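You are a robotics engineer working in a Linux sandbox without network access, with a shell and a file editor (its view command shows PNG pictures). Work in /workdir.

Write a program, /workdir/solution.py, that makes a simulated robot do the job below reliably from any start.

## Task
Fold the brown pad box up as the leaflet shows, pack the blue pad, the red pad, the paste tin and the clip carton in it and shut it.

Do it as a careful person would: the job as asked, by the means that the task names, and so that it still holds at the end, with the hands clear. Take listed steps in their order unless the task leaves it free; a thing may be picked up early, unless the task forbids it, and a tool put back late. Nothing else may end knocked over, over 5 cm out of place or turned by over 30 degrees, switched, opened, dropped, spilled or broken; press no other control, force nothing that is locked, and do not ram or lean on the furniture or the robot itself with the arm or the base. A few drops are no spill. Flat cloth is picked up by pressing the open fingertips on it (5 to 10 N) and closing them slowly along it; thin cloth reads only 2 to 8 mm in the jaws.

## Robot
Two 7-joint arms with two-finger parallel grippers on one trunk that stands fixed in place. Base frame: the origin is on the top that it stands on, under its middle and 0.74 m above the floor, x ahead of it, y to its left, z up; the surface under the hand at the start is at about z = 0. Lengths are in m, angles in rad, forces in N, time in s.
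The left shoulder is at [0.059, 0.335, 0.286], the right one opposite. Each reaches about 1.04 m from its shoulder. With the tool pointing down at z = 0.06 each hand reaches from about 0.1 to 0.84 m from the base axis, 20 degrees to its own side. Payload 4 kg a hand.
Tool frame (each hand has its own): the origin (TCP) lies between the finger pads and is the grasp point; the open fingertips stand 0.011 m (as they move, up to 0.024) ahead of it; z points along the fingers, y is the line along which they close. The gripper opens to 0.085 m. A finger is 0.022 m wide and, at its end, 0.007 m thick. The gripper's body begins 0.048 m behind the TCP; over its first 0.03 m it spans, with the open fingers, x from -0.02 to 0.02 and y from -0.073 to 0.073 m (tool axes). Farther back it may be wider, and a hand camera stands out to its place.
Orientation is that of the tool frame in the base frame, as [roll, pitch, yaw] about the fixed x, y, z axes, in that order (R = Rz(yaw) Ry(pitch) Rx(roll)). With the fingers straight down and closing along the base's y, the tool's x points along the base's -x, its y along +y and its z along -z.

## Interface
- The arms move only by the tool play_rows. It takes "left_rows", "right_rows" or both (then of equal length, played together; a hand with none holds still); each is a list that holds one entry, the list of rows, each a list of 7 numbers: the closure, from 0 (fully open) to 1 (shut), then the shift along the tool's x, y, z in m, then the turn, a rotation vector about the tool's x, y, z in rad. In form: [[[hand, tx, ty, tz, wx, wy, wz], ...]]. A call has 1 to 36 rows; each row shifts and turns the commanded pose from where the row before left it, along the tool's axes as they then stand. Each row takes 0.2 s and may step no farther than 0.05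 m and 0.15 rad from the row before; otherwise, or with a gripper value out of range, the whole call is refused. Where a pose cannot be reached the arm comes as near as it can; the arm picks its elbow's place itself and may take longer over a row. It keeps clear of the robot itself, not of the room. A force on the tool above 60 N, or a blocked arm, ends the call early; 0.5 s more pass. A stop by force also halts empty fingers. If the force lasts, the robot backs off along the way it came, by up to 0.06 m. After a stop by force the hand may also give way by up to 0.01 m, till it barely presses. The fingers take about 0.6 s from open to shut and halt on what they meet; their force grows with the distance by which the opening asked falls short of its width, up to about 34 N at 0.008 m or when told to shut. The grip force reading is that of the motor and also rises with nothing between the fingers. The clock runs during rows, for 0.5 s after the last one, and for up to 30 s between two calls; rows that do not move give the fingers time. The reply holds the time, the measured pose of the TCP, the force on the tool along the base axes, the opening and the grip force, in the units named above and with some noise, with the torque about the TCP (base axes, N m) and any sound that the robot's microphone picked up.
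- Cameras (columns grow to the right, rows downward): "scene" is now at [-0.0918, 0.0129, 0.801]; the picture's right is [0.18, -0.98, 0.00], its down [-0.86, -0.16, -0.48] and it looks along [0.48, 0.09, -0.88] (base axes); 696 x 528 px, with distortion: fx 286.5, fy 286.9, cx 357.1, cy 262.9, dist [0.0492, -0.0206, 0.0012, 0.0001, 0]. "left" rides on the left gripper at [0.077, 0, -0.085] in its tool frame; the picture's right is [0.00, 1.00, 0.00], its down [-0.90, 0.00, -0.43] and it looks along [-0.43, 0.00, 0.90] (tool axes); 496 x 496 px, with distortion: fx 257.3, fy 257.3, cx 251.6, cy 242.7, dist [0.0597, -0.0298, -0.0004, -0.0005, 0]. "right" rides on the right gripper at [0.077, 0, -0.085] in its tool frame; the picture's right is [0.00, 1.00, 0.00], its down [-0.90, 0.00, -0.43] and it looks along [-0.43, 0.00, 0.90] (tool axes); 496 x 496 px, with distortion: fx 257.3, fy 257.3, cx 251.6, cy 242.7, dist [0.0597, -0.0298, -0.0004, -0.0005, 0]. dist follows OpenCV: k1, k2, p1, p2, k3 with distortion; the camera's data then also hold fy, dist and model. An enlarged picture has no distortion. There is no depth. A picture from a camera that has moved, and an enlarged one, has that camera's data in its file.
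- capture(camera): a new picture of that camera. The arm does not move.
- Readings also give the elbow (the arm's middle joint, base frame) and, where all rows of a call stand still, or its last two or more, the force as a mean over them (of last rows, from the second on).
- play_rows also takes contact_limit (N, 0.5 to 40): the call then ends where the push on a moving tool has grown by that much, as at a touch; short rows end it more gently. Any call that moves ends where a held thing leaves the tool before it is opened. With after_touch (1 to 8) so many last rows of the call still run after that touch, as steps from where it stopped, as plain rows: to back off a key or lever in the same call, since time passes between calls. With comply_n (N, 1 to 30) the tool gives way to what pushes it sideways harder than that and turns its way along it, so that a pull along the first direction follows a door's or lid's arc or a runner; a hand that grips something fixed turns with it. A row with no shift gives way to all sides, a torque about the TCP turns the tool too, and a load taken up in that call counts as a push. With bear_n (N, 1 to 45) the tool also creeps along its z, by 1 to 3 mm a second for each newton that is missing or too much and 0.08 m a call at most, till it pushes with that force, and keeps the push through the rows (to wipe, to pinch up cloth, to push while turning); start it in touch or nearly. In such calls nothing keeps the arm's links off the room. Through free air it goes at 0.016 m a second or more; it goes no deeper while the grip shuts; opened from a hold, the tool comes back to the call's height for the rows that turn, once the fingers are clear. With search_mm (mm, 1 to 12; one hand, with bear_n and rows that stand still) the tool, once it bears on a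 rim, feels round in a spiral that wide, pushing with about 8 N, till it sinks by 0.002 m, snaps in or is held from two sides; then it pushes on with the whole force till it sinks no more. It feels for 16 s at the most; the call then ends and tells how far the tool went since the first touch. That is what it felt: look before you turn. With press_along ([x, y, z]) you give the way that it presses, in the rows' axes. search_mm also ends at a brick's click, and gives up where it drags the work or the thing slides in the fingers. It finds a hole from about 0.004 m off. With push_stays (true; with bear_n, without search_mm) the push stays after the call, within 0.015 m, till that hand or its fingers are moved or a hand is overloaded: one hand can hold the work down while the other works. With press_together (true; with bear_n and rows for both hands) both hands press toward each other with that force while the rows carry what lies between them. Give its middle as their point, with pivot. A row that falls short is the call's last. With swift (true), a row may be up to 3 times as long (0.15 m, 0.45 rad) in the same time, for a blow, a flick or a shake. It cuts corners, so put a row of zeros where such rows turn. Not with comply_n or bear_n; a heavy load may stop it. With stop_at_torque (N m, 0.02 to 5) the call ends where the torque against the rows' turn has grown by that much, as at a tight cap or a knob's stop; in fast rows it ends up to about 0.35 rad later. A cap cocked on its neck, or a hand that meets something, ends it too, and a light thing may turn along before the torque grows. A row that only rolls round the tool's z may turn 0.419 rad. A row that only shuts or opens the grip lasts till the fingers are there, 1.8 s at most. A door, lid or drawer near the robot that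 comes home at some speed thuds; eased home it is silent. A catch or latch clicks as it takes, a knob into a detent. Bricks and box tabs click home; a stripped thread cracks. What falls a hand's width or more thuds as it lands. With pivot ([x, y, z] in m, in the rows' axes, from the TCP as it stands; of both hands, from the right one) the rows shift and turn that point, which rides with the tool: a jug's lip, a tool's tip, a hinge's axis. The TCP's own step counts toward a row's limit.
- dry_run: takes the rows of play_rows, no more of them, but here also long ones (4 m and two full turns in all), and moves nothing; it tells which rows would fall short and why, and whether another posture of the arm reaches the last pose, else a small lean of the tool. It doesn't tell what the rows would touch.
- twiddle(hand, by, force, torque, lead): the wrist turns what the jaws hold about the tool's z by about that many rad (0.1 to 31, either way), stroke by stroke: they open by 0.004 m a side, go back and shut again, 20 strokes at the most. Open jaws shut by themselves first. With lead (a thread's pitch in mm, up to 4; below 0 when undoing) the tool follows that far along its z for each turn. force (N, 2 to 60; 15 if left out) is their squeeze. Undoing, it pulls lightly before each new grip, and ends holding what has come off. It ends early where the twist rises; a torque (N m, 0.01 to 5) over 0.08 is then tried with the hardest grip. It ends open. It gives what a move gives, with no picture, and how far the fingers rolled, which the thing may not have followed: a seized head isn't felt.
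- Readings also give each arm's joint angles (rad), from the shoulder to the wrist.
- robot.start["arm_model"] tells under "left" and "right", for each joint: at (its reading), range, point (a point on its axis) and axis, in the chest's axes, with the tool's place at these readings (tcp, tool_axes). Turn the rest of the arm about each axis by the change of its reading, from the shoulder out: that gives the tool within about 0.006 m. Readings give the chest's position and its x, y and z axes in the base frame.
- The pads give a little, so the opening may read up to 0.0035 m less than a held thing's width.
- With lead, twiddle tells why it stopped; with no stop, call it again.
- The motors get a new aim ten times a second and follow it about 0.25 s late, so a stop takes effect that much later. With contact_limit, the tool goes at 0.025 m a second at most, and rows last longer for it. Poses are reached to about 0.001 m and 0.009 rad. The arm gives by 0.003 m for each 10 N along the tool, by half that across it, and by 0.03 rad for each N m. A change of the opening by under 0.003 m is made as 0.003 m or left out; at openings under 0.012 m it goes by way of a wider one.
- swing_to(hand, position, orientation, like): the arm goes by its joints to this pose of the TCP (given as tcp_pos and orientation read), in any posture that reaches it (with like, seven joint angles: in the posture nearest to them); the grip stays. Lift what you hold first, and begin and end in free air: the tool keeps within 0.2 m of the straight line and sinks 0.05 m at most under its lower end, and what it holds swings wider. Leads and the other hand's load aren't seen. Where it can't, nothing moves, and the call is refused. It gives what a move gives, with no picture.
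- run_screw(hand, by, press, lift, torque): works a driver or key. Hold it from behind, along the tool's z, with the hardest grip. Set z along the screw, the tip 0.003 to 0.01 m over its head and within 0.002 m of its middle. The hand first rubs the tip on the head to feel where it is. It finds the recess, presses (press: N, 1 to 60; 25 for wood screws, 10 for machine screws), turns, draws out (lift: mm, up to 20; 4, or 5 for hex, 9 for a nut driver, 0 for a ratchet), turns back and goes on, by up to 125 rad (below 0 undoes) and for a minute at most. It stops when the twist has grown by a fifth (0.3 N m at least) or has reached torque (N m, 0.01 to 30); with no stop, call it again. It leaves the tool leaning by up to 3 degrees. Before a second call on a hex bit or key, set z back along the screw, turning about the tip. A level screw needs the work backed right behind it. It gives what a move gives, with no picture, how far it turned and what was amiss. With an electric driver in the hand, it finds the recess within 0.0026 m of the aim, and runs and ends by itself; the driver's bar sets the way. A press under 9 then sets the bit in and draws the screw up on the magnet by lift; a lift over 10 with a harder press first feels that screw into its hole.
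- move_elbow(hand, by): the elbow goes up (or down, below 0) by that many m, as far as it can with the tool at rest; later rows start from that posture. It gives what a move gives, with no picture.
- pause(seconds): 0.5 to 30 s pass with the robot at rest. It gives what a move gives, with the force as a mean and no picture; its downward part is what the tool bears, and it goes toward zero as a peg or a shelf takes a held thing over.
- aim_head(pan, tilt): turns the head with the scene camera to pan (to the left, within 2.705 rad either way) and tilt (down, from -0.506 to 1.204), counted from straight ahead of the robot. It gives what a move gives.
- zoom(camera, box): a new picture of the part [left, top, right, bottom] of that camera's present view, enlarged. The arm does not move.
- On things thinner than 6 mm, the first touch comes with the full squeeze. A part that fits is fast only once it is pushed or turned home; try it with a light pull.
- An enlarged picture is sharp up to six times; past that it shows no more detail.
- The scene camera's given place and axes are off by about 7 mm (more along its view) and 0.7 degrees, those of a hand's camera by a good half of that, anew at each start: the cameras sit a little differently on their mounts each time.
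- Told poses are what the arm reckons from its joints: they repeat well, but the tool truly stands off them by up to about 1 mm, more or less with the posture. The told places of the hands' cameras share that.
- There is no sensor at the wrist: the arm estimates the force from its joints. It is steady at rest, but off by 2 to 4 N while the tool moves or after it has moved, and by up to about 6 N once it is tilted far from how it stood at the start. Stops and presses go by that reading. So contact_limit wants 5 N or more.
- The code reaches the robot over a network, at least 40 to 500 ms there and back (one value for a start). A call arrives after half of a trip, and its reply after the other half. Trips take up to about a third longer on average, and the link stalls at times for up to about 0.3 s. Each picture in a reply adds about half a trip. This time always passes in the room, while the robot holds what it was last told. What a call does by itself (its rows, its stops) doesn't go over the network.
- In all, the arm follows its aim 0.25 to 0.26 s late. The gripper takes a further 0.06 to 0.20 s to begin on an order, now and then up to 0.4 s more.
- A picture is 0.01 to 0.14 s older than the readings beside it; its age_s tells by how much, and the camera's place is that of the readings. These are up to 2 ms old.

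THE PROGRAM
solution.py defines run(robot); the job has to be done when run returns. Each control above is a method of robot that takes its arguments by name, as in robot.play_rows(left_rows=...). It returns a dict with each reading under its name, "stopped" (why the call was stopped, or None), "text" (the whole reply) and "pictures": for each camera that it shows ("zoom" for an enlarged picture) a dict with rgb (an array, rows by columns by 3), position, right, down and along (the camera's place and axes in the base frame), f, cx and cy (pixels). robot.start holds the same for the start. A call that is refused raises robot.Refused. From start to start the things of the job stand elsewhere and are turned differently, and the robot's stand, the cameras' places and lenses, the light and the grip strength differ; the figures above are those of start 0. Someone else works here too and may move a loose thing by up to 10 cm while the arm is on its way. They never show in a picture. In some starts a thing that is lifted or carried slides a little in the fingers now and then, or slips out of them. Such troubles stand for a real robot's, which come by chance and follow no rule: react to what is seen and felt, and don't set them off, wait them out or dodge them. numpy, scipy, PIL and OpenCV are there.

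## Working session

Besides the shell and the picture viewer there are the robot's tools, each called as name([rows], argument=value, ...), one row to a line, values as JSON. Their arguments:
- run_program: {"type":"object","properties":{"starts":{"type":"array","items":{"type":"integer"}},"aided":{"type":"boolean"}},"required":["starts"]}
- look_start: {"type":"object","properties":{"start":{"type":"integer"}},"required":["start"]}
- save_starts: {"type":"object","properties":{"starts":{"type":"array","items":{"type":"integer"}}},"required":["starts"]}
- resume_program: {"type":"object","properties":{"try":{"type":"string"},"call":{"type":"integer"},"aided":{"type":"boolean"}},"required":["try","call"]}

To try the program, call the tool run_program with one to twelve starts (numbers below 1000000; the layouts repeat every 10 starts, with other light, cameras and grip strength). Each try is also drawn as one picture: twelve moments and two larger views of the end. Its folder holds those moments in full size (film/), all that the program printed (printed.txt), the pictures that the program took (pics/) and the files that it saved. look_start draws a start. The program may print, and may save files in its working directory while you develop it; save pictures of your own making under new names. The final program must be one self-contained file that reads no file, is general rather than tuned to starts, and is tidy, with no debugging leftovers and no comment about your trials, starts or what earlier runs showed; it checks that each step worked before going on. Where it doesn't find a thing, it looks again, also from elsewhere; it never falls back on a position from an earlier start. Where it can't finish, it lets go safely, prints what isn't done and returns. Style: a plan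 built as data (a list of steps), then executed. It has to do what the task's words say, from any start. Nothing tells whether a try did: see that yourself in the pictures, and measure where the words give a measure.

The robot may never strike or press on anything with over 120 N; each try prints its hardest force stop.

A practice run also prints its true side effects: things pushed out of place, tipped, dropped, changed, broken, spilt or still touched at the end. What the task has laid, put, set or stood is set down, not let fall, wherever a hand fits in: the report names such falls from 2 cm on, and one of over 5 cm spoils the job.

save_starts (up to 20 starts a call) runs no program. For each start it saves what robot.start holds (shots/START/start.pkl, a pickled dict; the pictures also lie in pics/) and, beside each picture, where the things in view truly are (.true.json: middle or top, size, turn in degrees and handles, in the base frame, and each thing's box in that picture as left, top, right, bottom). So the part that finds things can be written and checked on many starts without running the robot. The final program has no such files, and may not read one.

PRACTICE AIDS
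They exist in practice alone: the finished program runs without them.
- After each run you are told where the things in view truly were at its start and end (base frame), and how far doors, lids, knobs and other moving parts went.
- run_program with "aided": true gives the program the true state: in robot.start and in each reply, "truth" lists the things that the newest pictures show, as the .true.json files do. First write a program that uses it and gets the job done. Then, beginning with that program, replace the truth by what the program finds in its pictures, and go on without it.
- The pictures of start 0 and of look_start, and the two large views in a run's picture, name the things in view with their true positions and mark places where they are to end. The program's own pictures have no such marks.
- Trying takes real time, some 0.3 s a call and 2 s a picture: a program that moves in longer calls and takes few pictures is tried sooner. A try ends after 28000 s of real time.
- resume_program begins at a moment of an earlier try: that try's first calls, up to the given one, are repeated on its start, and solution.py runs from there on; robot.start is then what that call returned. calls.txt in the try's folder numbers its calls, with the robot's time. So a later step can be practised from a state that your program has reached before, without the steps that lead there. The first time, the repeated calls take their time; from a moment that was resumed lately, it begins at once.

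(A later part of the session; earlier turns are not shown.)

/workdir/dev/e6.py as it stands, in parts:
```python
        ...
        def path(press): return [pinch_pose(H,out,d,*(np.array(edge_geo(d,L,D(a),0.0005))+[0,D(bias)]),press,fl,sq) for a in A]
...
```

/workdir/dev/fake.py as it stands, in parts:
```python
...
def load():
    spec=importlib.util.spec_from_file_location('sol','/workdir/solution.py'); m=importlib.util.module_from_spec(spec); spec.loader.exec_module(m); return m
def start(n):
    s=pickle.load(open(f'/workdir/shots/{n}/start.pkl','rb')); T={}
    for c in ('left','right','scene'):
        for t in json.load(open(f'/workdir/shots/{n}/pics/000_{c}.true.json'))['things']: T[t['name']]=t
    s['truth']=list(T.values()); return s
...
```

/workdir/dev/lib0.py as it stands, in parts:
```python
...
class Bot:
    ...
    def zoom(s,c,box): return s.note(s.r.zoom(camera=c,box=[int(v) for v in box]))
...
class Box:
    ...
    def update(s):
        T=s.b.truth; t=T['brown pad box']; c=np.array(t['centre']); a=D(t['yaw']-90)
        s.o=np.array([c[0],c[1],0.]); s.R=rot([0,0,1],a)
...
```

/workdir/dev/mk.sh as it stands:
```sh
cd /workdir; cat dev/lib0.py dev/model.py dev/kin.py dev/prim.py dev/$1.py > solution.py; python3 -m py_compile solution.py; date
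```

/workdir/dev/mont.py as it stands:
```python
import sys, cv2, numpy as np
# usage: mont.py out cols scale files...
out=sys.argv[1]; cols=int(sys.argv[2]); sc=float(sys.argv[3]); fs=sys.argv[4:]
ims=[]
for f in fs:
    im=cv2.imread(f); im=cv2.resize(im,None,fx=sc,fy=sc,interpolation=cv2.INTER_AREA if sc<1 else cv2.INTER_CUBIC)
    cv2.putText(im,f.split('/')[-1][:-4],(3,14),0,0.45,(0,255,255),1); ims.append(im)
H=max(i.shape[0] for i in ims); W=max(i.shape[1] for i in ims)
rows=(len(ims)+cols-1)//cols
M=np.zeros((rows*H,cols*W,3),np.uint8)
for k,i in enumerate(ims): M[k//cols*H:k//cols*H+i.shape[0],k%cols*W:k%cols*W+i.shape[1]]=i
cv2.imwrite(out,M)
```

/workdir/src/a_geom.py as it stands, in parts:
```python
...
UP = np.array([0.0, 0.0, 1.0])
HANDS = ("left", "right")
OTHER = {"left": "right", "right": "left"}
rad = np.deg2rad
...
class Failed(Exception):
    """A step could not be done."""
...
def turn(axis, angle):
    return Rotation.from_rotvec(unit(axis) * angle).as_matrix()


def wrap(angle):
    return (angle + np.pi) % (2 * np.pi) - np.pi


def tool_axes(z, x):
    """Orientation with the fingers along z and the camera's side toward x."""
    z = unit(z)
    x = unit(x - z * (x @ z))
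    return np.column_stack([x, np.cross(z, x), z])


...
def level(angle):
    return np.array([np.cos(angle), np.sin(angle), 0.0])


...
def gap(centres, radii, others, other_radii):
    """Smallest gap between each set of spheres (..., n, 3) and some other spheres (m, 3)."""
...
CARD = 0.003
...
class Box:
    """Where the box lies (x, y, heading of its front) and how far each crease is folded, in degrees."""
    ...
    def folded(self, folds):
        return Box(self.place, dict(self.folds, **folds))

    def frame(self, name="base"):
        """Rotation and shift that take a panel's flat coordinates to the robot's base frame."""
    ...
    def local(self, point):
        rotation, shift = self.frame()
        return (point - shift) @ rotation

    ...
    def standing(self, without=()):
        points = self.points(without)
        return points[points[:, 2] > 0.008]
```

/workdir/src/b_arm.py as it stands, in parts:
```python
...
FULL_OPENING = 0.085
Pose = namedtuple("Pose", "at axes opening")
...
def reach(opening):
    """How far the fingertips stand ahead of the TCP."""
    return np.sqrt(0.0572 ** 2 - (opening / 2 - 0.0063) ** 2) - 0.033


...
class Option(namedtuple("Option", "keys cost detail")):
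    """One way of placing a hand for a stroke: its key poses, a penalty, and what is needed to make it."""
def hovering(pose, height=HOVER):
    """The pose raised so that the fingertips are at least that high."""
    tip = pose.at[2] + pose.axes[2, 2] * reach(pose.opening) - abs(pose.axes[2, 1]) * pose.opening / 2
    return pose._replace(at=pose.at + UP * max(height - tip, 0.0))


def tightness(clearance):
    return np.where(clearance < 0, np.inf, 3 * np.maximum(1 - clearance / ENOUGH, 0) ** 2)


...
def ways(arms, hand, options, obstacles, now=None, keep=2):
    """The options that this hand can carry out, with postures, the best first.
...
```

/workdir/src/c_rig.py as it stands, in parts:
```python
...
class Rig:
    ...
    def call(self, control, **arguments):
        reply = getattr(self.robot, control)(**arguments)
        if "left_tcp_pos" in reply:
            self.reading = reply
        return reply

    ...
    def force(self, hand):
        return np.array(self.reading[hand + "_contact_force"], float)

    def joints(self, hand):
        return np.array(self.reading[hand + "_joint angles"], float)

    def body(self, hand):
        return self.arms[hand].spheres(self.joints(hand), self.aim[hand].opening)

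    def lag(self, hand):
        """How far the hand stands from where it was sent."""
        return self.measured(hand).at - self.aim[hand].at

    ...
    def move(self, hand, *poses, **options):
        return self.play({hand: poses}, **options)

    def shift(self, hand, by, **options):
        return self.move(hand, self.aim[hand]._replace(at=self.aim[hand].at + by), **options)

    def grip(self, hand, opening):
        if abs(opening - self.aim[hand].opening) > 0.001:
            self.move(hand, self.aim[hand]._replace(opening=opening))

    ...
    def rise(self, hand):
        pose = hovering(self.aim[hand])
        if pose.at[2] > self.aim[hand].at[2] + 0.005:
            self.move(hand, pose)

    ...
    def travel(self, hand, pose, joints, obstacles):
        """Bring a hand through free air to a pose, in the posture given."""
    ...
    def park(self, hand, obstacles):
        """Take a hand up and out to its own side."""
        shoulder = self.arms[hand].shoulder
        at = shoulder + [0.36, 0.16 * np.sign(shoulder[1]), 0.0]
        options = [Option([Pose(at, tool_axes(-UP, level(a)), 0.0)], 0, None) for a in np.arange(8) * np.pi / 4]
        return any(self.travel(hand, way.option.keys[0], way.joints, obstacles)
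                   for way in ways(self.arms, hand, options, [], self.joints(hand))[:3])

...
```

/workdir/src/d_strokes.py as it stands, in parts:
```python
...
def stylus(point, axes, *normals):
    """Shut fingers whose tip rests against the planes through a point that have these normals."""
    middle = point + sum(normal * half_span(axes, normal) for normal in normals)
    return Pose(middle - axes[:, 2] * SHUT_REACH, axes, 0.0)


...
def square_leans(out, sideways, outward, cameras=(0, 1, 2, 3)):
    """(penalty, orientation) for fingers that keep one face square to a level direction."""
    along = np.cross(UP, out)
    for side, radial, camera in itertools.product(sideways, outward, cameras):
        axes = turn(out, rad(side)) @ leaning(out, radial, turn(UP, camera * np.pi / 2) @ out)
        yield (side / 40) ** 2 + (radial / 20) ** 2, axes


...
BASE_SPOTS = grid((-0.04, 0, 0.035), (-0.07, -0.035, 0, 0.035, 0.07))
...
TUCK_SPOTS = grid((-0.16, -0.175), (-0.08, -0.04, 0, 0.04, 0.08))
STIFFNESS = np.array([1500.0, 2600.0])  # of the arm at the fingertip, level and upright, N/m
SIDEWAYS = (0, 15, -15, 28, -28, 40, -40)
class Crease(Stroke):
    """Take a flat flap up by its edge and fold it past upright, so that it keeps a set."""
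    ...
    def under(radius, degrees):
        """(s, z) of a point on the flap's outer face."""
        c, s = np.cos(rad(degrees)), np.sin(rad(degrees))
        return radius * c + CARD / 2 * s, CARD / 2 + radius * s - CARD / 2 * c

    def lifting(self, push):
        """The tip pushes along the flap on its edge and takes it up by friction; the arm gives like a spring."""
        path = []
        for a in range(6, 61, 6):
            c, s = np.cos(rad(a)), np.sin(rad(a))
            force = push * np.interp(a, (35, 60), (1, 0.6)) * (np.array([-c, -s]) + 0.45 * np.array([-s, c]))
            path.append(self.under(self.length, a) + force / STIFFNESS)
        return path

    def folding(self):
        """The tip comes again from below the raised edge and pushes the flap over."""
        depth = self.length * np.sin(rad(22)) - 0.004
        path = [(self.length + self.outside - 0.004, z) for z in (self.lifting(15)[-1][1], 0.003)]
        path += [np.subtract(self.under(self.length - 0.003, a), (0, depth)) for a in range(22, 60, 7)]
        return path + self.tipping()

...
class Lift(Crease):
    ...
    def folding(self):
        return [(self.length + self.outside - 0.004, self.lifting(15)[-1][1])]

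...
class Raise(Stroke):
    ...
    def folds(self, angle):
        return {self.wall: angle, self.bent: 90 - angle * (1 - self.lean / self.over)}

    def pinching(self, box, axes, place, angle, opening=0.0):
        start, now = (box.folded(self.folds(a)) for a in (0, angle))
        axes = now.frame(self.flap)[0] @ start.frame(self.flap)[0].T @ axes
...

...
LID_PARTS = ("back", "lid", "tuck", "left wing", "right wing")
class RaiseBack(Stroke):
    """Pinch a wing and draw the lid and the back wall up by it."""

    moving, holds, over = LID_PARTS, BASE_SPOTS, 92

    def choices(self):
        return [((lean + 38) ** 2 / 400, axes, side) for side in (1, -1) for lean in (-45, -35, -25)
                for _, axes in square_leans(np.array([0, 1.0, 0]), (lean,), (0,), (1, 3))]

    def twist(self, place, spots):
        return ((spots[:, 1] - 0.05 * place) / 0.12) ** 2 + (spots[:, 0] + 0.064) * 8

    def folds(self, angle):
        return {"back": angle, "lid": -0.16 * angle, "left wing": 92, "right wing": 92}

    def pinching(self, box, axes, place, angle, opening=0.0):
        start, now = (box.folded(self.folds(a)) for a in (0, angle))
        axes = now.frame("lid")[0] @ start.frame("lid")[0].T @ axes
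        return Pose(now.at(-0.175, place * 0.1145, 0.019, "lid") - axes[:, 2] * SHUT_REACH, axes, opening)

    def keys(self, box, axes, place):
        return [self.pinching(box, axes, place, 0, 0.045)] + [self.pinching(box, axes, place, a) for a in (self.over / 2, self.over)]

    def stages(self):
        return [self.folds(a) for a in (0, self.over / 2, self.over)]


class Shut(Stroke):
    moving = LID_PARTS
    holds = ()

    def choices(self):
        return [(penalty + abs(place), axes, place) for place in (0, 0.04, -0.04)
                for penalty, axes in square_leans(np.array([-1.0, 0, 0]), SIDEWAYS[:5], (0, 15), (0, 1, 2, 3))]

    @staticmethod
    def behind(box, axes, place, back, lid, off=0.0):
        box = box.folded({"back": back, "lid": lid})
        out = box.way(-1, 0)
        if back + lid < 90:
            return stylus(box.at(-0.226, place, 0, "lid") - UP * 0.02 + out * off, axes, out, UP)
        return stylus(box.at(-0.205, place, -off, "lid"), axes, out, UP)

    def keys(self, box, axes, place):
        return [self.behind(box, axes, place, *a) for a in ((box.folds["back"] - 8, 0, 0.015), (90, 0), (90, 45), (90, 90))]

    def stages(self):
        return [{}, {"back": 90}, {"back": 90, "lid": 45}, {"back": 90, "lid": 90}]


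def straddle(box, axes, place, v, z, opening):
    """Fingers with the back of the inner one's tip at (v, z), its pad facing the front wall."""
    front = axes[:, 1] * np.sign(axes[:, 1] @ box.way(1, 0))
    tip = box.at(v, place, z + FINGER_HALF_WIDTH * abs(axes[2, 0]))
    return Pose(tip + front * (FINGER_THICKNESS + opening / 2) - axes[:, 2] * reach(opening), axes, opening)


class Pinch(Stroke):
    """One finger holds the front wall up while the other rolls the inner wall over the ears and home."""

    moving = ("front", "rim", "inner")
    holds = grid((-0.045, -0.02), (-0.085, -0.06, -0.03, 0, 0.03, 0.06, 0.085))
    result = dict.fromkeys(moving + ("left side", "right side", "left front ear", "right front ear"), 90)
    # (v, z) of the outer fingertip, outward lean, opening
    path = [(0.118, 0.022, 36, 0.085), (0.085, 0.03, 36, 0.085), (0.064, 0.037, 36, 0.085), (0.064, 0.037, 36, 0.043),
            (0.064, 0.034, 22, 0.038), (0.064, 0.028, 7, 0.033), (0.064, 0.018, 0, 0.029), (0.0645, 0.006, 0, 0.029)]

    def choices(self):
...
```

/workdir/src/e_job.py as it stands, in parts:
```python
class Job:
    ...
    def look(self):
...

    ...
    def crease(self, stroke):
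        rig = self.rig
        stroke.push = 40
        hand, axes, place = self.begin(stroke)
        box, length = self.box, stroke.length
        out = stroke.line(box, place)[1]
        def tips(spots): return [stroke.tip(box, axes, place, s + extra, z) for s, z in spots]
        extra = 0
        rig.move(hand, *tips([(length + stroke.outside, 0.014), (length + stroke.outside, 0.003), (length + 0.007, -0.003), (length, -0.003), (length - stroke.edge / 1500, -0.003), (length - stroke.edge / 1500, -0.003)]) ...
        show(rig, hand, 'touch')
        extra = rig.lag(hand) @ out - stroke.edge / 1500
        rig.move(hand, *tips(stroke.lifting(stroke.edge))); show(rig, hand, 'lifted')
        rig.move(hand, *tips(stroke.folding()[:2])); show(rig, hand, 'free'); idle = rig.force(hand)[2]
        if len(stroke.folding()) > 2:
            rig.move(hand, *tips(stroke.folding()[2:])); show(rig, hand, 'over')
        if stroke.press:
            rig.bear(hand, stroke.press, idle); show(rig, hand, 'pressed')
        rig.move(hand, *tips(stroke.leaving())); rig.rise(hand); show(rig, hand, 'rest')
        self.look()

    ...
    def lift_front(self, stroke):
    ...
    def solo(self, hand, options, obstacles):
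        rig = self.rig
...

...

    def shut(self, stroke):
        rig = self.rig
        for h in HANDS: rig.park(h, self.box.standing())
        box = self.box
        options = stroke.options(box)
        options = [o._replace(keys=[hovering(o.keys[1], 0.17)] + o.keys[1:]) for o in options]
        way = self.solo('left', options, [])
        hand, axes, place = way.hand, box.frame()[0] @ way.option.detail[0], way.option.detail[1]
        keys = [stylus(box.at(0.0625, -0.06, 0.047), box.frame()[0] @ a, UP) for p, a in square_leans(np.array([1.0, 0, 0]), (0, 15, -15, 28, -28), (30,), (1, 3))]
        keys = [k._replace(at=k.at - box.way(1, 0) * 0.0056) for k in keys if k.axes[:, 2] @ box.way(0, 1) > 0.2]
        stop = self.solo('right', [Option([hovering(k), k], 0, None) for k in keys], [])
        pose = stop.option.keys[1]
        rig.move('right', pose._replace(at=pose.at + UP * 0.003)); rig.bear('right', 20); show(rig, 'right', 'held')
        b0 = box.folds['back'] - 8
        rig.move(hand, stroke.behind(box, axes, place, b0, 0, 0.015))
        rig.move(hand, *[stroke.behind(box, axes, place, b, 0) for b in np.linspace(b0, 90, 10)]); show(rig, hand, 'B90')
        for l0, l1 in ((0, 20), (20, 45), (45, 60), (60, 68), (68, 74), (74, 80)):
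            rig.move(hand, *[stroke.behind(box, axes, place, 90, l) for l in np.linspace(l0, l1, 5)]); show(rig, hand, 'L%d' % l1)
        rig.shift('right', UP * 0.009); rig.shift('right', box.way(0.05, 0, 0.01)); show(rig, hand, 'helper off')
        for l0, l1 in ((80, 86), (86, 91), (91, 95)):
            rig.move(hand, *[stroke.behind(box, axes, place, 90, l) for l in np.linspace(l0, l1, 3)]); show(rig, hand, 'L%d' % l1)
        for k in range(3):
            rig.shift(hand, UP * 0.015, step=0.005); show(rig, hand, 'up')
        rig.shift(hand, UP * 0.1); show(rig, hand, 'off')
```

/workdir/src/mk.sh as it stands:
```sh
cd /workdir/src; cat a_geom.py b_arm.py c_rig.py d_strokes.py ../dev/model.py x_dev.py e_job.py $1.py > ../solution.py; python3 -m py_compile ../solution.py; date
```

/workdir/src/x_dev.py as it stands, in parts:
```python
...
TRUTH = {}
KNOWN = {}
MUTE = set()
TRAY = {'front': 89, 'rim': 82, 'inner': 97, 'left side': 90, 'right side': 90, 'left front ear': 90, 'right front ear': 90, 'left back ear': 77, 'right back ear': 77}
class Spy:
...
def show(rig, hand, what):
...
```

resume_program(try="032_start0", call=259, aided=true)

```text
start 0: the program ran to its end; ended at 614 s after 81 calls; force stops 0; side effects: none; picture: runs/034_start0/film.png
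truly, at the start (base frame, m): brown pad box middle [0.308, -0.007, 0.002], turned 77.0 degrees; blue pad middle [0.428, 0.268, 0.021], turned 95.0 degrees; brown pad box inside top [0.307, -0.006, 0.003], turned 77.0 degrees; red pad middle [0.351, 0.264, 0.021], turned 90.0 degrees; paste tin middle [0.272, 0.261, 0.023], turned 101.0 degrees; clip carton middle [0.197, 0.257, 0.023], turned 97.0 degrees; brown pad box front wall middle [0.392, -0.026, 0.002], turned to -0.0 degrees (shut 90.0, open 0.0); brown pad box wall top middle [0.416, -0.032, 0.002], turned to -0.0 degrees (shut 90.0, open 0.0); brown pad box inner wall middle [0.44, -0.038, 0.002], turned to -0.0 degrees (shut 90.0, open 0.0); brown pad box right front ear middle [0.426, 0.11, 0.002], turned to -0.0 degrees (shut 90.0, open 0.0); brown pad box left front ear middle [0.362, -0.164, 0.002], turned to -0.0 degrees (shut 90.0, open 0.0); brown pad box right side middle [0.341, 0.13, 0.002], turned to 0.0 degrees (shut 90.0, open 0.0); brown pad box back wall middle [0.225, 0.013, 0.002], turned to -0.0 degrees (shut 90.0, open 0.0); brown pad box left side middle [0.276, -0.143, 0.002], turned to 0.0 degrees (shut 90.0, open 0.0); brown pad box right back ear middle [0.258, 0.15, 0.002], turned to 0.0 degrees (shut 90.0, open 0.0); brown pad box left back ear middle [0.193, -0.124, 0.002], turned to 0.0 degrees (shut 90.0, open 0.0)
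truly, at the end (base frame, m): brown pad box middle [0.411, -0.024, 0.002], turned 91.0 degrees; blue pad middle [0.428, 0.268, 0.021], turned 94.0 degrees; brown pad box inside top [0.409, -0.024, 0.003], turned 91.0 degrees; red pad middle [0.351, 0.265, 0.021], turned 89.0 degrees; paste tin middle [0.272, 0.261, 0.023], turned 100.0 degrees; clip carton middle [0.197, 0.258, 0.023], turned 96.0 degrees; beige shorts middle [0.222, -0.629, 0.036], its own corners (two of the hem, then the upper outer ends) [[0.272, -0.641, 0.001], [0.266, -0.524, 0.001], [0.156, -0.511, 0.004], [0.134, -0.66, 0.002]], the middle of its top edge [0.202, -0.553, 0.001], 17% lying open; pad kit board middle [0.312, 0.263, 0.006], turned 92.0 degrees; brown pad box left lid wing middle [0.349, -0.138, 0.092], turned to 97.2 degrees (shut 90.0, open 0.0); brown pad box left side middle [0.412, -0.144, 0.023], turned to 89.4 degrees (shut 90.0, open 0.0)
truly, parts that move: brown pad box front wall turns from 90 (shut) to 0 (open) degrees: -0 at the start, -0 to -0 on the way, -0 at the end; brown pad box wall top turns from 90 (shut) to 0 (open) degrees: -0 at the start, -0 to 90.6 on the way, 90.6 at the end; brown pad box inner wall turns from 90 (shut) to 0 (open) degrees: -0 at the start, -0 to 98.5 on the way, 88.5 at the end; brown pad box right front ear turns from 90 (shut) to 0 (open) degrees: -0 at the start, -0 to -0 on the way, -0 at the end; brown pad box left front ear turns from 90 (shut) to 0 (open) degrees: -0 at the start, -0 to -0 on the way, -0 at the end; brown pad box right side turns from 90 (shut) to 0 (open) degrees: 0 at the start, 0 to 89.8 on the way, 89.4 at the end; brown pad box back wall turns from 90 (shut) to 0 (open) degrees: -0 at the start, -0.2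 to 90.6 on the way, 50.7 at the end; brown pad box left side turns from 90 (shut) to 0 (open) degrees: 0 at the start, 0 to 89.9 on the way, 89.4 at the end
 0.393 -0.028 0 t0 #41 539s
  pinched T96 lbe77 rbe76 lW90 rW97 | lag [1 1 0] F [0 1 0] w3 | 0.393 -0.028 0 t0 #42 541s
  F23     B19 L2 T96 lbe77 rbe77 lW90 rW97 | lag [ 0  0 -2] F [ 0 -2 -6] w3 | 0.392 -0.027 0 t0 #43 543s
  F46     B24 L18 T96 lbe78 rbe78 lW88 rW97 | lag [1 2 0] F [  2   0 -16] w3 | 0.395 -0.026 0 t3 #44 544s
  F69     B60 L2 T96 lbe86 rbe86 lW89 rW97 | lag [1 1 1] F [  1  -2 -15] w3 | 0.394 -0.026 0 t1 #45 546s
  F92     B77 L4 T96 lbe88 rbe88 lW90 rW97 | lag [0 1 1] F [ -3   3 -11] w3 | 0.396 -0.026 0 t1 #46 547s
  back    B52 L-2 T96 lbe86 rbe86 lW91 rW97 | lag [1 0 1] F [  4   0 -14] w3 | 0.392 -0.026 1 t0 #47 548s
  open    B30 L4 T96 lbe82 rbe82 lW91 rW97 | lag [1 0 2] F [ 0  0 -1] w41 | 0.392 -0.026 1 t0 #48 550s
  rest    B30 L4 T96 lbe82 rbe82 lW91 rW97 | lag [0 0 1] F [ 1 -1  0] w41 | 0.392 -0.025 1 t0 #49 551s
  held    B30 L4 T96 lbe82 rbe82 lW91 rW97 | lag [1 0 9] F [-5 -3 18] w0 | 0.393 -0.026 1 t2 #60 578s
  B90     B79 L15 T96 lbe89 rbe89 lW91 rW97 | lag [0 0 1] F [-1 -1  0] w0 | 0.396 -0.025 2 t1 #62 582s
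  L20     B91 L17 T96 lbe90 rbe90 lW91 rW97 | lag [1 0 1] F [-2 -1  0] w0 | 0.396 -0.025 2 t1 #63 584s
  L45     B91 L41 T96 lbe90 rbe90 lW91 rW97 | lag [1 0 1] F [-1 -1  2] w0 | 0.396 -0.025 2 t1 #64 586s
  L60     B91 L57 T96 lbe90 rbe90 lW91 rW97 | lag [0 0 1] F [0 1 2] w0 | 0.396 -0.025 2 t0 #65 588s
  L68     B91 L64 T110 lbe90 rbe90 lW91 rW97 | lag [1 0 2] F [-1 -2  2] w0 | 0.396 -0.025 1 t0 #66 589s
  L74     B91 L71 T113 lbe90 rbe90 lW91 rW97 | lag [ 1 -1  2] F [-1 -3  3] w0 | 0.396 -0.025 1 t0 #67 591s
  L80     B90 L76 T121 lbe90 rbe90 lW91 rW97 | lag [0 0 4] F [-4  1 11] w0 | 0.396 -0.025 1 t0 #68 593s
  helper off B90 L78 T97 lbe90 rbe90 lW91 rW97 | lag [1 0 1] F [-1  0  1] w0 | 0.396 -0.025 1 t0 #70 595s
  L86     B90 L84 T96 lbe90 rbe90 lW91 rW97 | lag [0 0 1] F [-1  1  4] w0 | 0.396 -0.025 1 t0 #71 596s
  L91     B90 L90 T96 lbe90 rbe90 lW91 rW97 | lag [0 0 1] F [2 0 2] w0 | 0.396 -0.025 1 t0 #72 598s
  L95     B91 L93 T96 lbe90 rbe90 lW91 rW97 | lag [1 0 3] F [-1  0  5] w0 | 0.396 -0.025 1 t0 #73 599s
  up      B90 L85 T96 lbe90 rbe90 lW91 rW97 | lag [0 0 0] F [-2  1  1] w0 | 0.396 -0.025 1 t0 #74 601s
  up      B86 L80 T96 lbe90 rbe89 lW91 rW97 | lag [0 0 0] F [1 0 0] w0 | 0.400 -0.025 1 t0 #75 602s
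  up      B84 L73 T96 lbe89 rbe89 lW91 rW97 | lag [0 0 0] F [ 0 -2  0] w0 | 0.405 -0.025 1 t0 #76 604s
  off     B51 L51 T96 lbe89 rbe86 lW91 rW97 | lag [0 1 0] F [ 1 -1 -1] w0 | 0.411 -0.024 1 t0 #77 605s
```

```bash
cd /workdir/src; python3 - <<'E'
s=open('d_strokes.py').read()
a=s.index('class Shut(Stroke):'); b=s.index('def straddle(')
s=s[:a]+'''class Shut(Stroke):
    """Shut fingers push the lid over, go round its edge and fold the tuck in behind the front wall."""

    moving = LID_PARTS
    holds = ()

    def choices(self):
        return [(penalty + 4 * abs(place), axes, place) for place in (0, 0.03, -0.03)
                for penalty, axes in square_leans(np.array([-1.0, 0, 0]), SIDEWAYS[:5], (0,), (1, 3))]

    @staticmethod
    def behind(box, axes, place, back, lid, off=0.0):
        box = box.folded({"back": back, "lid": lid})
        out = box.way(-1, 0)
        if back + lid < 90:
            return stylus(box.at(-0.226, place, 0, "lid") - UP * 0.02 + out * off, axes, out, UP)
        return stylus(box.at(-0.205, place, -off, "lid"), axes, out, UP)

    @staticmethod
    def before(box, axes, place, lid, tuck, down, off=0.0):
        box = box.folded({"back": 90, "lid": lid, "tuck": tuck})
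        return stylus(box.at(-0.2245 - down, place, -off, "tuck"), axes, box.way(1, 0), UP)

    def keys(self, box, axes, place):
        return ([self.behind(box, axes, place, *a) for a in ((box.folds["back"] - 8, 0, 0.015), (90, 0), (90, 60))]
                + [self.before(box, axes, place, 78, 100, 0.016)])

    def stages(self):
        return [{}, {"back": 90}, {"back": 90, "lid": 60}, {"back": 90, "lid": 78, "tuck": 100}]


class Pack(Stroke):
    """Take a thing from above and set it down in the tray."""

    def __init__(self, thing, width, across, spot):
        self.thing, self.width, self.across, self.spot = thing, width, across, spot

    def options(self, box):
        found = []
        at, heading = self.thing
        for pick, put in itertools.product((0, np.pi), (0, np.pi)):
            a = heading + self.across + pick + np.pi / 2
            b = box.place[2] + np.pi / 2 + self.across + put + np.pi / 2
            if abs(wrap(b - a)) > 2.0:
                continue
            ahead = reach(self.width)
            take = Pose(at + UP * (ahead + 0.002), tool_axes(-UP, level(a)), min(self.width + 0.02, FULL_OPENING))
            leave = Pose(box.at(*self.spot, CARD + ahead + 0.002), tool_axes(-UP, level(b)), self.width)
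            found.append(Option([hovering(take), take, hovering(leave, 0.056), leave], 0, None))
        return found


'''+s[b:]
s=s.replace('"left wing": 92, "right wing": 92','"left wing": 97, "right wing": 97').replace('now.at(-0.175, place * 0.1145, 0.019, "lid")','now.at(-0.175, place * 0.1123, 0.019, "lid")').replace("LID_PARTS, BASE_SPOTS, 92","LID_PARTS, BASE_SPOTS, 100")
open('d_strokes.py','w').write(s)
s=open('e_job.py').read()
a=s.index('    def shut(self, stroke):')
s=s[:a]+'''    def pack(self, name, width, across, spot):
        rig = self.rig
        t = TRUTH[name]
        stroke = Pack((np.array([*t['centre'][:2], 0.012]), rad(t['yaw'])), width, across, spot)
        way = self.solo(None, stroke.options(self.box), [])
        hand = way.hand
        hover, take, over, leave = way.option.keys
        rig.move(hand, take); idle = rig.call('pause', seconds=0.5)[hand + '_contact_force']
        rig.grip(hand, 0); show(rig, hand, 'grip')
        rig.move(hand, hovering(take._replace(opening=width), 0.056)._replace(opening=0), step=0.015); print('weight', np.array(rig.call('pause', seconds=0.5)[hand + '_contact_force']) - idle)
        rig.move(hand, over._replace(opening=0), step=0.02); show(rig, hand, 'over')
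        rig.move(hand, leave._replace(opening=0), step=0.01); show(rig, hand, 'down')
        rig.grip(hand, width + 0.008); rig.rise(hand); self.look()
        t = TRUTH[name]
        print(name, self.box.local(np.array(t['centre'])), t['yaw'], t['tilt'])

    def shut(self, stroke, lead='right'):
        rig = self.rig
        for h in HANDS: rig.park(h, self.box.standing())
        box = self.box
        options = [o._replace(keys=[hovering(o.keys[1], 0.17)] + o.keys[1:]) for o in stroke.options(box)]
        way = self.solo(lead, options, [])
        hand, axes, place = way.hand, box.frame()[0] @ way.option.detail[0], way.option.detail[1]
        print(hand, way.option.detail)
        b0 = box.folds['back'] - 8
        rig.move(hand, stroke.behind(box, axes, place, b0, 0, 0.015))
        rig.move(hand, *[stroke.behind(box, axes, place, b, 0) for b in np.linspace(b0, 90, 10)]); show(rig, hand, 'B90')
        for l0, l1 in ((0, 20), (20, 45), (45, 62)):
            rig.move(hand, *[stroke.behind(box, axes, place, 90, l) for l in np.linspace(l0, l1, 5)]); show(rig, hand, 'L%d' % l1)
        self.look(); box = self.box
        other = OTHER[hand]
        keys = [stylus(box.at(-0.0665, place, 0.025), box.frame()[0] @ a, box.way(-1, 0), UP) for p, a in square_leans(np.array([-1.0, 0, 0]), (0, 15, -15, 28, -28), (10, 20, 30), (1, 3))]
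        found = ways(rig.arms, other, [Option([hovering(k._replace(at=k.at + box.way(-0.02, 0))), k], 0, None) for k in keys], [], rig.joints(other))
        swept = way.centres[-2:].reshape(-1, 3)
        found = sorted(found, key=lambda w: w.cost + tightness(gap(w.centres, w.radii, swept, np.resize(way.radii, len(swept))).min()))
        for stop in found[:5]:
            print('stop', stop.cost, stop.option.keys[1].axes[:, 2], gap(stop.centres, stop.radii, swept, np.resize(way.radii, len(swept))))
            if rig.travel(other, stop.option.keys[0], stop.joints, box.standing()): break
        else: raise Failed('stop')
        pose = stop.option.keys[1]
        rig.move(other, pose._replace(at=pose.at + box.way(-0.02, 0)), pose, step=0.01); show(rig, other, 'stop')
        t0 = box.folds['tuck']
        rig.move(hand, stroke.before(box, axes, place, 62, t0, 0.0, 0.002), stroke.before(box, axes, place, 62, t0, 0.018), step=0.005); show(rig, hand, 'round')
        for lid, tuck, off in ((62, 70, -0.002), (64, 85, -0.004), (66, 100, -0.006), (70, 102, -0.007), (74, 102, -0.007), (78, 100, -0.007), (80, 96, -0.006)):
            rig.move(hand, stroke.before(box, axes, place, lid, tuck, 0.018, off), step=0.003); show(rig, hand, 'L%dT%d' % (lid, tuck))
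        rig.shift(hand, box.way(0.012, 0, 0.003), step=0.004); show(rig, hand, 'let go')
        rig.shift(hand, UP * 0.04); show(rig, hand, 'up')
        top = stylus(box.at(0.035, place, 0.046), axes, UP)
        rig.move(hand, top._replace(at=top.at + UP * 0.035))
        for z in (0.012, 0.006, 0.0, -0.003):
            rig.move(hand, top._replace(at=top.at + UP * z), step=0.004); show(rig, hand, 'z%.3f' % z)
        rig.shift(hand, UP * 0.03, step=0.005); show(rig, hand, 'up')
        rig.shift(other, box.way(-0.02, 0), step=0.004); show(rig, other, 'off')
        for k in range(3):
            rig.call('pause', seconds=10); show(rig, hand, 'wait')
'''
open('e_job.py','w').write(s)
E
cat > m2.py <<'E'
def run(robot):
    KNOWN.update(TRAY); MUTE.update(TRAY); MUTE.remove('left back ear'); MUTE.remove('right back ear')
    robot = Spy(robot); robot.capture(camera='scene'); robot.capture(camera='left'); robot.capture(camera='right')
    job = Job(robot)
    job.crease(Crease('tuck', 0.0345, (0, 0.04, -0.04, 0.075, -0.075), 105, TUCK_SPOTS, (), 0, 17))
    job.lift_front(RaiseBack())
    for h in HANDS: job.rig.park(h, job.box.standing())
    job.pack('blue pad', 0.045, np.pi / 2, (-0.027, -0.051))
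    job.pack('red pad', 0.045, np.pi / 2, (-0.027, 0.051))
    job.pack('clip carton', 0.07, 0, (0.022, -0.035))
    job.pack('paste tin', 0.044, 0, (0.022, 0.055))
    job.shut(Shut())
    for h in HANDS: job.rig.park(h, job.box.standing())
    robot.zoom(camera='scene', box=[310,170,460,320])
E
sh mk.sh m2
```

```text
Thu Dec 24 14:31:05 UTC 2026
```

resume_program(try="032_start0", call=259, aided=true)

```text
start 0: the program crashed; ended at 679 s after 112 calls; force stops 0; side effects: none; picture: runs/035_start0/film.png
truly, at the start (base frame, m): brown pad box middle [0.308, -0.007, 0.002], turned 77.0 degrees; blue pad middle [0.428, 0.268, 0.021], turned 95.0 degrees; brown pad box inside top [0.307, -0.006, 0.003], turned 77.0 degrees; red pad middle [0.351, 0.264, 0.021], turned 90.0 degrees; paste tin middle [0.272, 0.261, 0.023], turned 101.0 degrees; clip carton middle [0.197, 0.257, 0.023], turned 97.0 degrees; brown pad box front wall middle [0.392, -0.026, 0.002], turned to -0.0 degrees (shut 90.0, open 0.0); brown pad box wall top middle [0.416, -0.032, 0.002], turned to -0.0 degrees (shut 90.0, open 0.0); brown pad box inner wall middle [0.44, -0.038, 0.002], turned to -0.0 degrees (shut 90.0, open 0.0); brown pad box right front ear middle [0.426, 0.11, 0.002], turned to -0.0 degrees (shut 90.0, open 0.0); brown pad box left front ear middle [0.362, -0.164, 0.002], turned to -0.0 degrees (shut 90.0, open 0.0); brown pad box right side middle [0.341, 0.13, 0.002], turned to 0.0 degrees (shut 90.0, open 0.0); brown pad box back wall middle [0.225, 0.013, 0.002], turned to -0.0 degrees (shut 90.0, open 0.0); brown pad box left side middle [0.276, -0.143, 0.002], turned to 0.0 degrees (shut 90.0, open 0.0); brown pad box right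 back ear middle [0.258, 0.15, 0.002], turned to 0.0 degrees (shut 90.0, open 0.0); brown pad box left back ear middle [0.193, -0.124, 0.002], turned to 0.0 degrees (shut 90.0, open 0.0)
truly, at the end (base frame, m): brown pad box middle [0.454, -0.025, 0.002], turned 93.0 degrees; blue pad middle [0.428, -0.078, 0.012], turned 93.0 degrees; brown pad box inside top [0.452, -0.025, 0.003], turned 93.0 degrees; red pad middle [0.423, 0.025, 0.012], turned 93.0 degrees; paste tin middle [0.47, 0.031, 0.014], turned 94.0 degrees; clip carton middle [0.475, -0.056, 0.014], turned 92.0 degrees; brown pad box lid middle [0.295, -0.033, 0.039], turned to 2.4 degrees (shut 90.0, open 0.0); brown pad box back wall middle [0.369, -0.029, 0.009], turned to 19.9 degrees (shut 90.0, open 0.0); brown pad box right lid wing middle [0.292, 0.08, 0.054], turned to 97.4 degrees (shut 90.0, open 0.0); brown pad box wall top middle [0.515, -0.022, 0.045], turned to 80.0 degrees (shut 90.0, open 0.0); brown pad box lid flap middle [0.225, -0.036, 0.069], turned to 4.8 degrees (shut 90.0, open 0.0); brown pad box right back ear middle [0.383, 0.068, 0.024], turned to 77.2 degrees (shut 90.0, open 0.0); brown pad box left back ear middle [0.392, -0.124, 0.024], turned to 76.8 degrees (shut 90.0, open 0.0); brown pad box inner wall middle [0.511, -0.022, 0.025], turned to 98.9 degrees (shut 90.0, open 0.0); brown pad box front wall middle [0.518, -0.022, 0.023], turned to 89.4 degrees (shut 90.0, open 0.0); brown pad box left side middle [0.46, -0.144, 0.023], turned to 88.2 degrees (shut 90.0, open 0.0)
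truly, parts that move: brown pad box front wall turns from 90 (shut) to 0 (open) degrees: -0 at the start, -0 to 89.4 on the way, 89.4 at the end; brown pad box wall top turns from 90 (shut) to 0 (open) degrees: -0 at the start, -0 to 82.3 on the way, 80 at the end; brown pad box inner wall turns from 90 (shut) to 0 (open) degrees: -0 at the start, -0 to 99 on the way, 98.9 at the end; brown pad box right front ear turns from 90 (shut) to 0 (open) degrees: -0 at the start, -0 to -0 on the way, -0 at the end; brown pad box left front ear turns from 90 (shut) to 0 (open) degrees: -0 at the start, -0 to -0 on the way, -0 at the end; brown pad box right side turns from 90 (shut) to 0 (open) degrees: 0 at the start, 0 to 89.8 on the way, 88.3 at the end; brown pad box back wall turns from 90 (shut) to 0 (open) degrees: -0 at the start, -0.2 to 83.4 on the way, 19.9 at the end; brown pad box left side turns from 90 (shut) to 0 (open) degrees: 0 at the start, 0 to 89.9 on the way, 88.2 at the end
weight [ 1.4  0.7 -1.9]
  over    B32 L5 T2 lbe82 rbe82 lW98 rW97 | lag [ 0 -1  0] F [-1 -1  0] w44 | 0.393 -0.029 2 t0 #88 625s
  down    B32 L5 T2 lbe82 rbe82 lW97 rW97 | lag [0 0 0] F [-1 -2  1] w44 | 0.393 -0.029 2 t0 #89 627s
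paste tin [0.022 0.055 0.014] 93.0 0
right (array([[ 0.,  1.,  0.],
       [ 1., -0.,  0.],
       [ 0.,  0., -1.]]), 0)
  B90     B20 L2 T5 lbe77 rbe77 lW97 rW97 | lag [ 1  0 -1] F [-1 -1 -2] w0 | 0.454 -0.025 3 t0 #97 646s
  L20     B20 L2 T5 lbe77 rbe77 lW97 rW97 | lag [0 0 0] F [0 0 0] w0 | 0.454 -0.025 3 t0 #98 648s
  L45     B20 L2 T5 lbe77 rbe77 lW97 rW97 | lag [1 0 0] F [ 1 -1 -1] w0 | 0.454 -0.025 3 t0 #99 650s
  L62     B20 L2 T5 lbe77 rbe77 lW97 rW97 | lag [0 0 0] F [-1 -1 -1] w0 | 0.454 -0.025 3 t0 #100 652s
stop 0.2037832446415191 [ 0.479  0.431 -0.765] [0.002 0.016]
   STOP stopped (left hand): the arm was blocked (hand on something outside); the commanded pose is now the measured one
    >> stopped (left hand): the arm was blocked (hand on something outside); the commanded pose is now the measured one
stop 0.2755543772143684 [ 0.479  0.431 -0.765] [0.002 0.016]
stop 0.2967928603204657 [ 0.479  0.431 -0.765] [0.002 0.006]
stop 0.4244260182571313 [ 0.479  0.431 -0.765] [0.002 0.006]
stop 0.8741858030526015 [ 0.52  -0.381 -0.765] [0.003 0.005]
   refused swing_to it found no way there; nothing moved
    room [ 0.092 -0.002] [ 0.408 -0.082 -0.119  2.435 -0.147  0.63   1.527] [ 1.065  0.473  0.     2.431 -0.608 -0.493  0.965]
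   refused swing_to it found no way there; nothing moved
    room [ 0.025 -0.002] [ 0.712  0.197 -0.087  2.431 -0.332  0.066  1.197] [ 1.065  0.473  0.     2.431 -0.608 -0.493  0.965]
   refused swing_to it found no way there; nothing moved
    room [ 0.01  -0.002] [ 0.915  0.333 -0.019  2.429 -0.464 -0.208  1.066] [ 1.065  0.473  0.     2.431 -0.608 -0.493  0.965]
   refused swing_to it found no way there; nothing moved
    room [ 0.005 -0.002] [ 0.993  0.401 -0.007  2.428 -0.543 -0.346  1.025] [ 1.065  0.473  0.     2.431 -0.608 -0.493  0.965]
Traceback (most recent call last):
  File "solution.py", line 1190, in run
    job.shut(Shut())
    ~~~~~~~~^^^^^^^^
  File "solution.py", line 1162, in shut
    else: raise Failed('stop')
          ^^^^^^^^^^^^^^^^^^^^
<run_path>.Failed: stop
```

```bash
cd /workdir; head -40 runs/035_start0/printed.txt | cut -c1-150; python3 dev/mont.py dev/m.png 3 0.55 runs/035_start0/film/{06,07,08,09,10,11}*.png
```

```text
Crease tuck plan 2.2s ['0.8', '0.9', '0.9', '1.1']
   left z[ 0.  0. -1.] x[-1.  0.  0.] 0.075 c0.2 right z[-0.26  0.   -0.97] x[ 1.   0.  -0.3] (-0.16, -0.04) c0.2
  held    lbe77 rbe76 lW97 rW97 | lag [ 0  0 15] F [-4 -5 40] w0 | 0.389 -0.028 0 t0 #16 483s
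  touch   lbe77 rbe76 lW97 rW97 | lag [-10   0   3] F [-16   1   6] w0 | 0.390 -0.028 1 t0 #17 485s
  lifted  T2 lbe77 rbe76 lW97 rW97 | lag [0 0 0] F [ 0 -1  1] w0 | 0.392 -0.026 2 t0 #18 488s
  free    T2 lbe77 rbe76 lW97 rW97 | lag [0 0 1] F [0 0 0] w0 | 0.392 -0.026 2 t0 #19 489s
  over    T2 lbe77 rbe76 lW97 rW97 | lag [0 0 0] F [0 0 0] w0 | 0.392 -0.026 2 t0 #20 492s
  rest    T2 lbe77 rbe76 lW97 rW97 | lag [0 0 1] F [ 1 -2 -2] w0 | 0.392 -0.026 2 t0 #22 496s
RaiseBack back plan 2.5s ['3.5', '3.5', '3.5', '3.6']
   left z[ 0.57  0.   -0.82] x[-0.8  0.  -0.6] 1 c2.7 right z[ 0.    0.26 -0.97] x[ 1. -0. -0.] (0, 0) c0.2
  held    T2 lbe77 rbe76 lW97 rW97 | lag [ 0  0 15] F [-7 -7 33] w0 | 0.392 -0.026 1 t0 #33 515s
  round   T2 lbe77 rbe76 lW97 rW97 | lag [0 0 0] F [0 0 0] w46 | 0.392 -0.026 1 t0 #34 516s
  pinched T2 lbe77 rbe76 lW91 rW97 | lag [0 2 0] F [-2  2  1] w3 | 0.392 -0.026 1 t0 #35 519s
  F25     B20 L2 T2 lbe77 rbe77 lW91 rW97 | lag [ 0  1 -3] F [-1  1 -7] w3 | 0.392 -0.026 1 t0 #36 520s
  F50     B25 L20 T2 lbe79 rbe78 lW90 rW97 | lag [ 0  3 -2] F [ -1   4 -17] w3 | 0.393 -0.025 1 t3 #37 522s
  F75     B64 L5 T2 lbe87 rbe87 lW91 rW97 | lag [ 1  2 -1] F [  1   2 -17] w3 | 0.393 -0.025 1 t0 #38 523s
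  F100    B83 L6 T2 lbe89 rbe89 lW90 rW97 | lag [-1  3 -1] F [ -2   8 -11] w3 | 0.395 -0.025 0 t0 #39 524s
  back    B54 L2 T2 lbe86 rbe86 lW90 rW97 | lag [3 0 1] F [  6   0 -12] w3 | 0.393 -0.026 1 t0 #40 527s
  open    B33 L4 T2 lbe82 rbe82 lW90 rW97 | lag [2 0 1] F [ 1 -1  0] w41 | 0.393 -0.026 1 t0 #41 528s
  rest    B33 L4 T2 lbe82 rbe82 lW90 rW97 | lag [0 0 0] F [ 1 -1  2] w41 | 0.393 -0.026 1 t0 #42 530s
  grip    B33 L4 T2 lbe82 rbe82 lW90 rW97 | lag [0 0 0] F [1 0 0] w45 | 0.393 -0.026 1 t0 #50 549s
weight [-1.3  1.7 -2.5]
  over    B33 L4 T2 lbe82 rbe82 lW90 rW97 | lag [ 0  0 -1] F [-2 -1 -3] w45 | 0.393 -0.026 1 t0 #53 556s
  down    B33 L4 T2 lbe82 rbe82 lW90 rW97 | lag [0 1 0] F [ 1 -1 -3] w45 | 0.393 -0.026 1 t0 #54 558s
blue pad [-0.026 -0.051  0.012] 91.0 0
  grip    B33 L4 T2 lbe82 rbe82 lW90 rW97 | lag [0 0 0] F [-1 -1  0] w45 | 0.393 -0.026 1 t0 #63 577s
weight [-0.3  0.  -2.5]
  over    B33 L4 T2 lbe82 rbe82 lW90 rW97 | lag [0 1 1] F [-1  0 -2] w45 | 0.393 -0.026 1 t0 #66 583s
  down    B33 L4 T2 lbe82 rbe82 lW90 rW97 | lag [0 0 0] F [-1 -1 -2] w45 | 0.393 -0.026 1 t0 #67 584s
red pad [-0.027  0.051  0.012] 92.0 0
  grip    B33 L4 T2 lbe82 rbe82 lW90 rW97 | lag [0 0 0] F [ 0 -1  1] w70 | 0.393 -0.026 1 t0 #74 599s
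weight [ 0.  -0.2 -2. ]
  over    B32 L5 T2 lbe82 rbe82 lW98 rW97 | lag [0 0 0] F [-1 -2  0] w70 | 0.393 -0.029 2 t0 #77 606s
  down    B32 L5 T2 lbe82 rbe82 lW98 rW97 | lag [0 0 0] F [-1 -1 -1] w70 | 0.393 -0.029 2 t0 #78 608s
clip carton [ 0.022 -0.032  0.014] 92.0 0
  grip    B32 L5 T2 lbe82 rbe82 lW98 rW97 | lag [0 0 0] F [-1 -2  1] w44 | 0.393 -0.029 2 t0 #85 619s
weight [ 1.4  0.7 -1.9]
  over    B32 L5 T2 lbe82 rbe82 lW98 rW97 | lag [ 0 -1  0] F [-1 -1  0] w44 | 0.393 -0.029 2 t0 #88 625s
  down    B32 L5 T2 lbe82 rbe82 lW97 rW97 | lag [0 0 0] F [-1 -2  1] w44 | 0.393 -0.029 2 t0 #89 627s
paste tin [0.022 0.055 0.014] 93.0 0
```

View /workdir/dev/m.png

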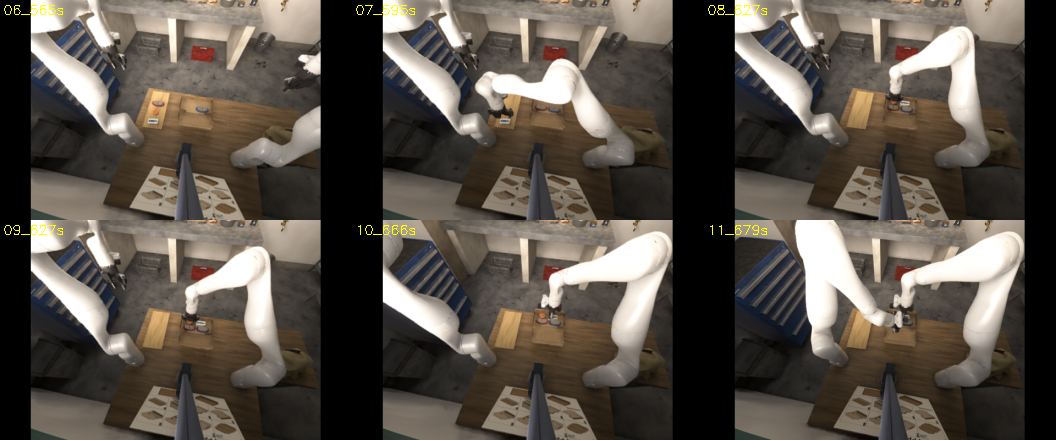

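```bash
cd /workdir/src; python3 - <<'E'
s=open('d_strokes.py').read()
a=s.index('    def lifting(self, push):'); b=s.index('    def folding(self):\n        """The tip comes')
s=s[:a]+'''    def lifting(self, push, degrees):
        """Where to send the tip so that it pushes along the flap and carries its edge by friction."""
        c, s = np.cos(rad(degrees)), np.sin(rad(degrees))
        along = push * np.interp(degrees, (35, 60), (1, 0.6))
        across = 0.35 * self.edge * np.interp(degrees, (0, 12, 35, 60), (0.2, 1, 1, 0.7))
        return self.under(self.length, degrees) + (along * np.array([-c, -s]) + across * np.array([-s, c])) / STIFFNESS

'''+s[b:]
s=s.replace("self.lifting(15)[-1][1]","self.lifting(self.edge, 60)[1]").replace("self.lifting(15)[-1]","self.lifting(self.edge, 60)")
s=s.replace('''        axes = now.frame("lid")[0] @ start.frame("lid")[0].T @ axes
''','''        axes = now.frame("lid")[0] @ start.frame("lid")[0].T @ turn(box.way(place, 0), rad(8)) @ axes
''')
open('d_strokes.py','w').write(s)
s=open('e_job.py').read()
a=s.index("        rig.move(hand, *tips([(length + stroke.outside, 0.014)"); b=s.index("        rig.move(hand, *tips(stroke.folding()[:2]))")
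s=s[:a]+'''        for push in stroke.edge * np.array([1, 1.25, 1.5]):
            extra = 0
            rig.move(hand, *tips([(length + stroke.outside, 0.014), (length + stroke.outside, 0.003), (length + 0.007, -0.003), (length, -0.003)] + [(length - push / 1500, -0.003)] * 2))
            show(rig, hand, 'touch')
            gave = rig.lag(hand) @ out - push / 1500
            extra = gave
            for angles in ((2, 2), (3, 3), (9, 15), (21, 27, 33)):
                rig.move(hand, *tips([stroke.lifting(push, a) for a in angles])); show(rig, hand, 'a%d' % angles[-1])
                felt = rig.force(hand) @ (out * np.cos(rad(angles[-1])) + UP * np.sin(rad(angles[-1])))
                if felt < 0.3 * push: break
                extra -= np.clip((push - felt) / 1800, -0.002, 0.004)
            else:
                rig.move(hand, *tips([stroke.lifting(push, a) for a in (40, 47, 54, 60)])); show(rig, hand, 'lifted')
                extra = gave
                break
            rig.shift(hand, UP * 0.006); self.look(); box = self.box
        else:
            raise Failed('lift')
'''+s[b:]
a=s.index("        self.look(); box = self.box\n        other = OTHER[hand]")
s=s.replace('''        t0 = box.folds['tuck']
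        rig.move(hand, stroke.before(box, axes, place, 62, t0, 0.0, 0.002), stroke.before(box, axes, place, 62, t0, 0.018), step=0.005); show(rig, hand, 'round')
''','')
s=s.replace('''        self.look(); box = self.box
        other = OTHER[hand]''','''        t0 = box.folds['tuck']
        rig.move(hand, stroke.before(box, axes, place, 62, t0, 0.0, 0.002), stroke.before(box, axes, place, 62, t0, 0.018), step=0.005); show(rig, hand, 'round')
        self.look(); box = self.box
        other = OTHER[hand]''')
s=s.replace("swept = way.centres[-2:].reshape(-1, 3)","swept = np.vstack([way.centres[-1], rig.body(hand)[0]])")
s=s.replace("(0, 15, -15, 28, -28), (10, 20, 30), (1, 3))]","(0, 15, -15, 28, -28), (5, 15, 25), (1, 3))]")
open('e_job.py','w').write(s)
E
sed -i 's/105, TUCK_SPOTS, (), 0, 17/105, TUCK_SPOTS, (), 0, 21/' m2.py; sh mk.sh m2; cd ..; python3 - <<'E'
import sys; sys.path.insert(0,'dev'); import fake, numpy as np
m=fake.load(); b=m.Box((0,0,0)); r=m.RaiseBack()
for p,a,side in r.choices()[:1]+r.choices()[-1:]:
    k=r.pinching(b,a,side,0); print(side,k.axes[:,2],k.axes[:,1], b.folded(r.folds(0)).way(0,side,0,'left wing' if side>0 else 'right wing'))
E
```

```text
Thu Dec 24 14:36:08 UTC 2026
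1 [ 0.707  0.098 -0.7  ] [0.    0.99  0.139] [ 0.    -0.122  0.993]
-1 [ 0.423 -0.126 -0.897] [-0.    -0.99   0.139] [0.    0.122 0.993]
```

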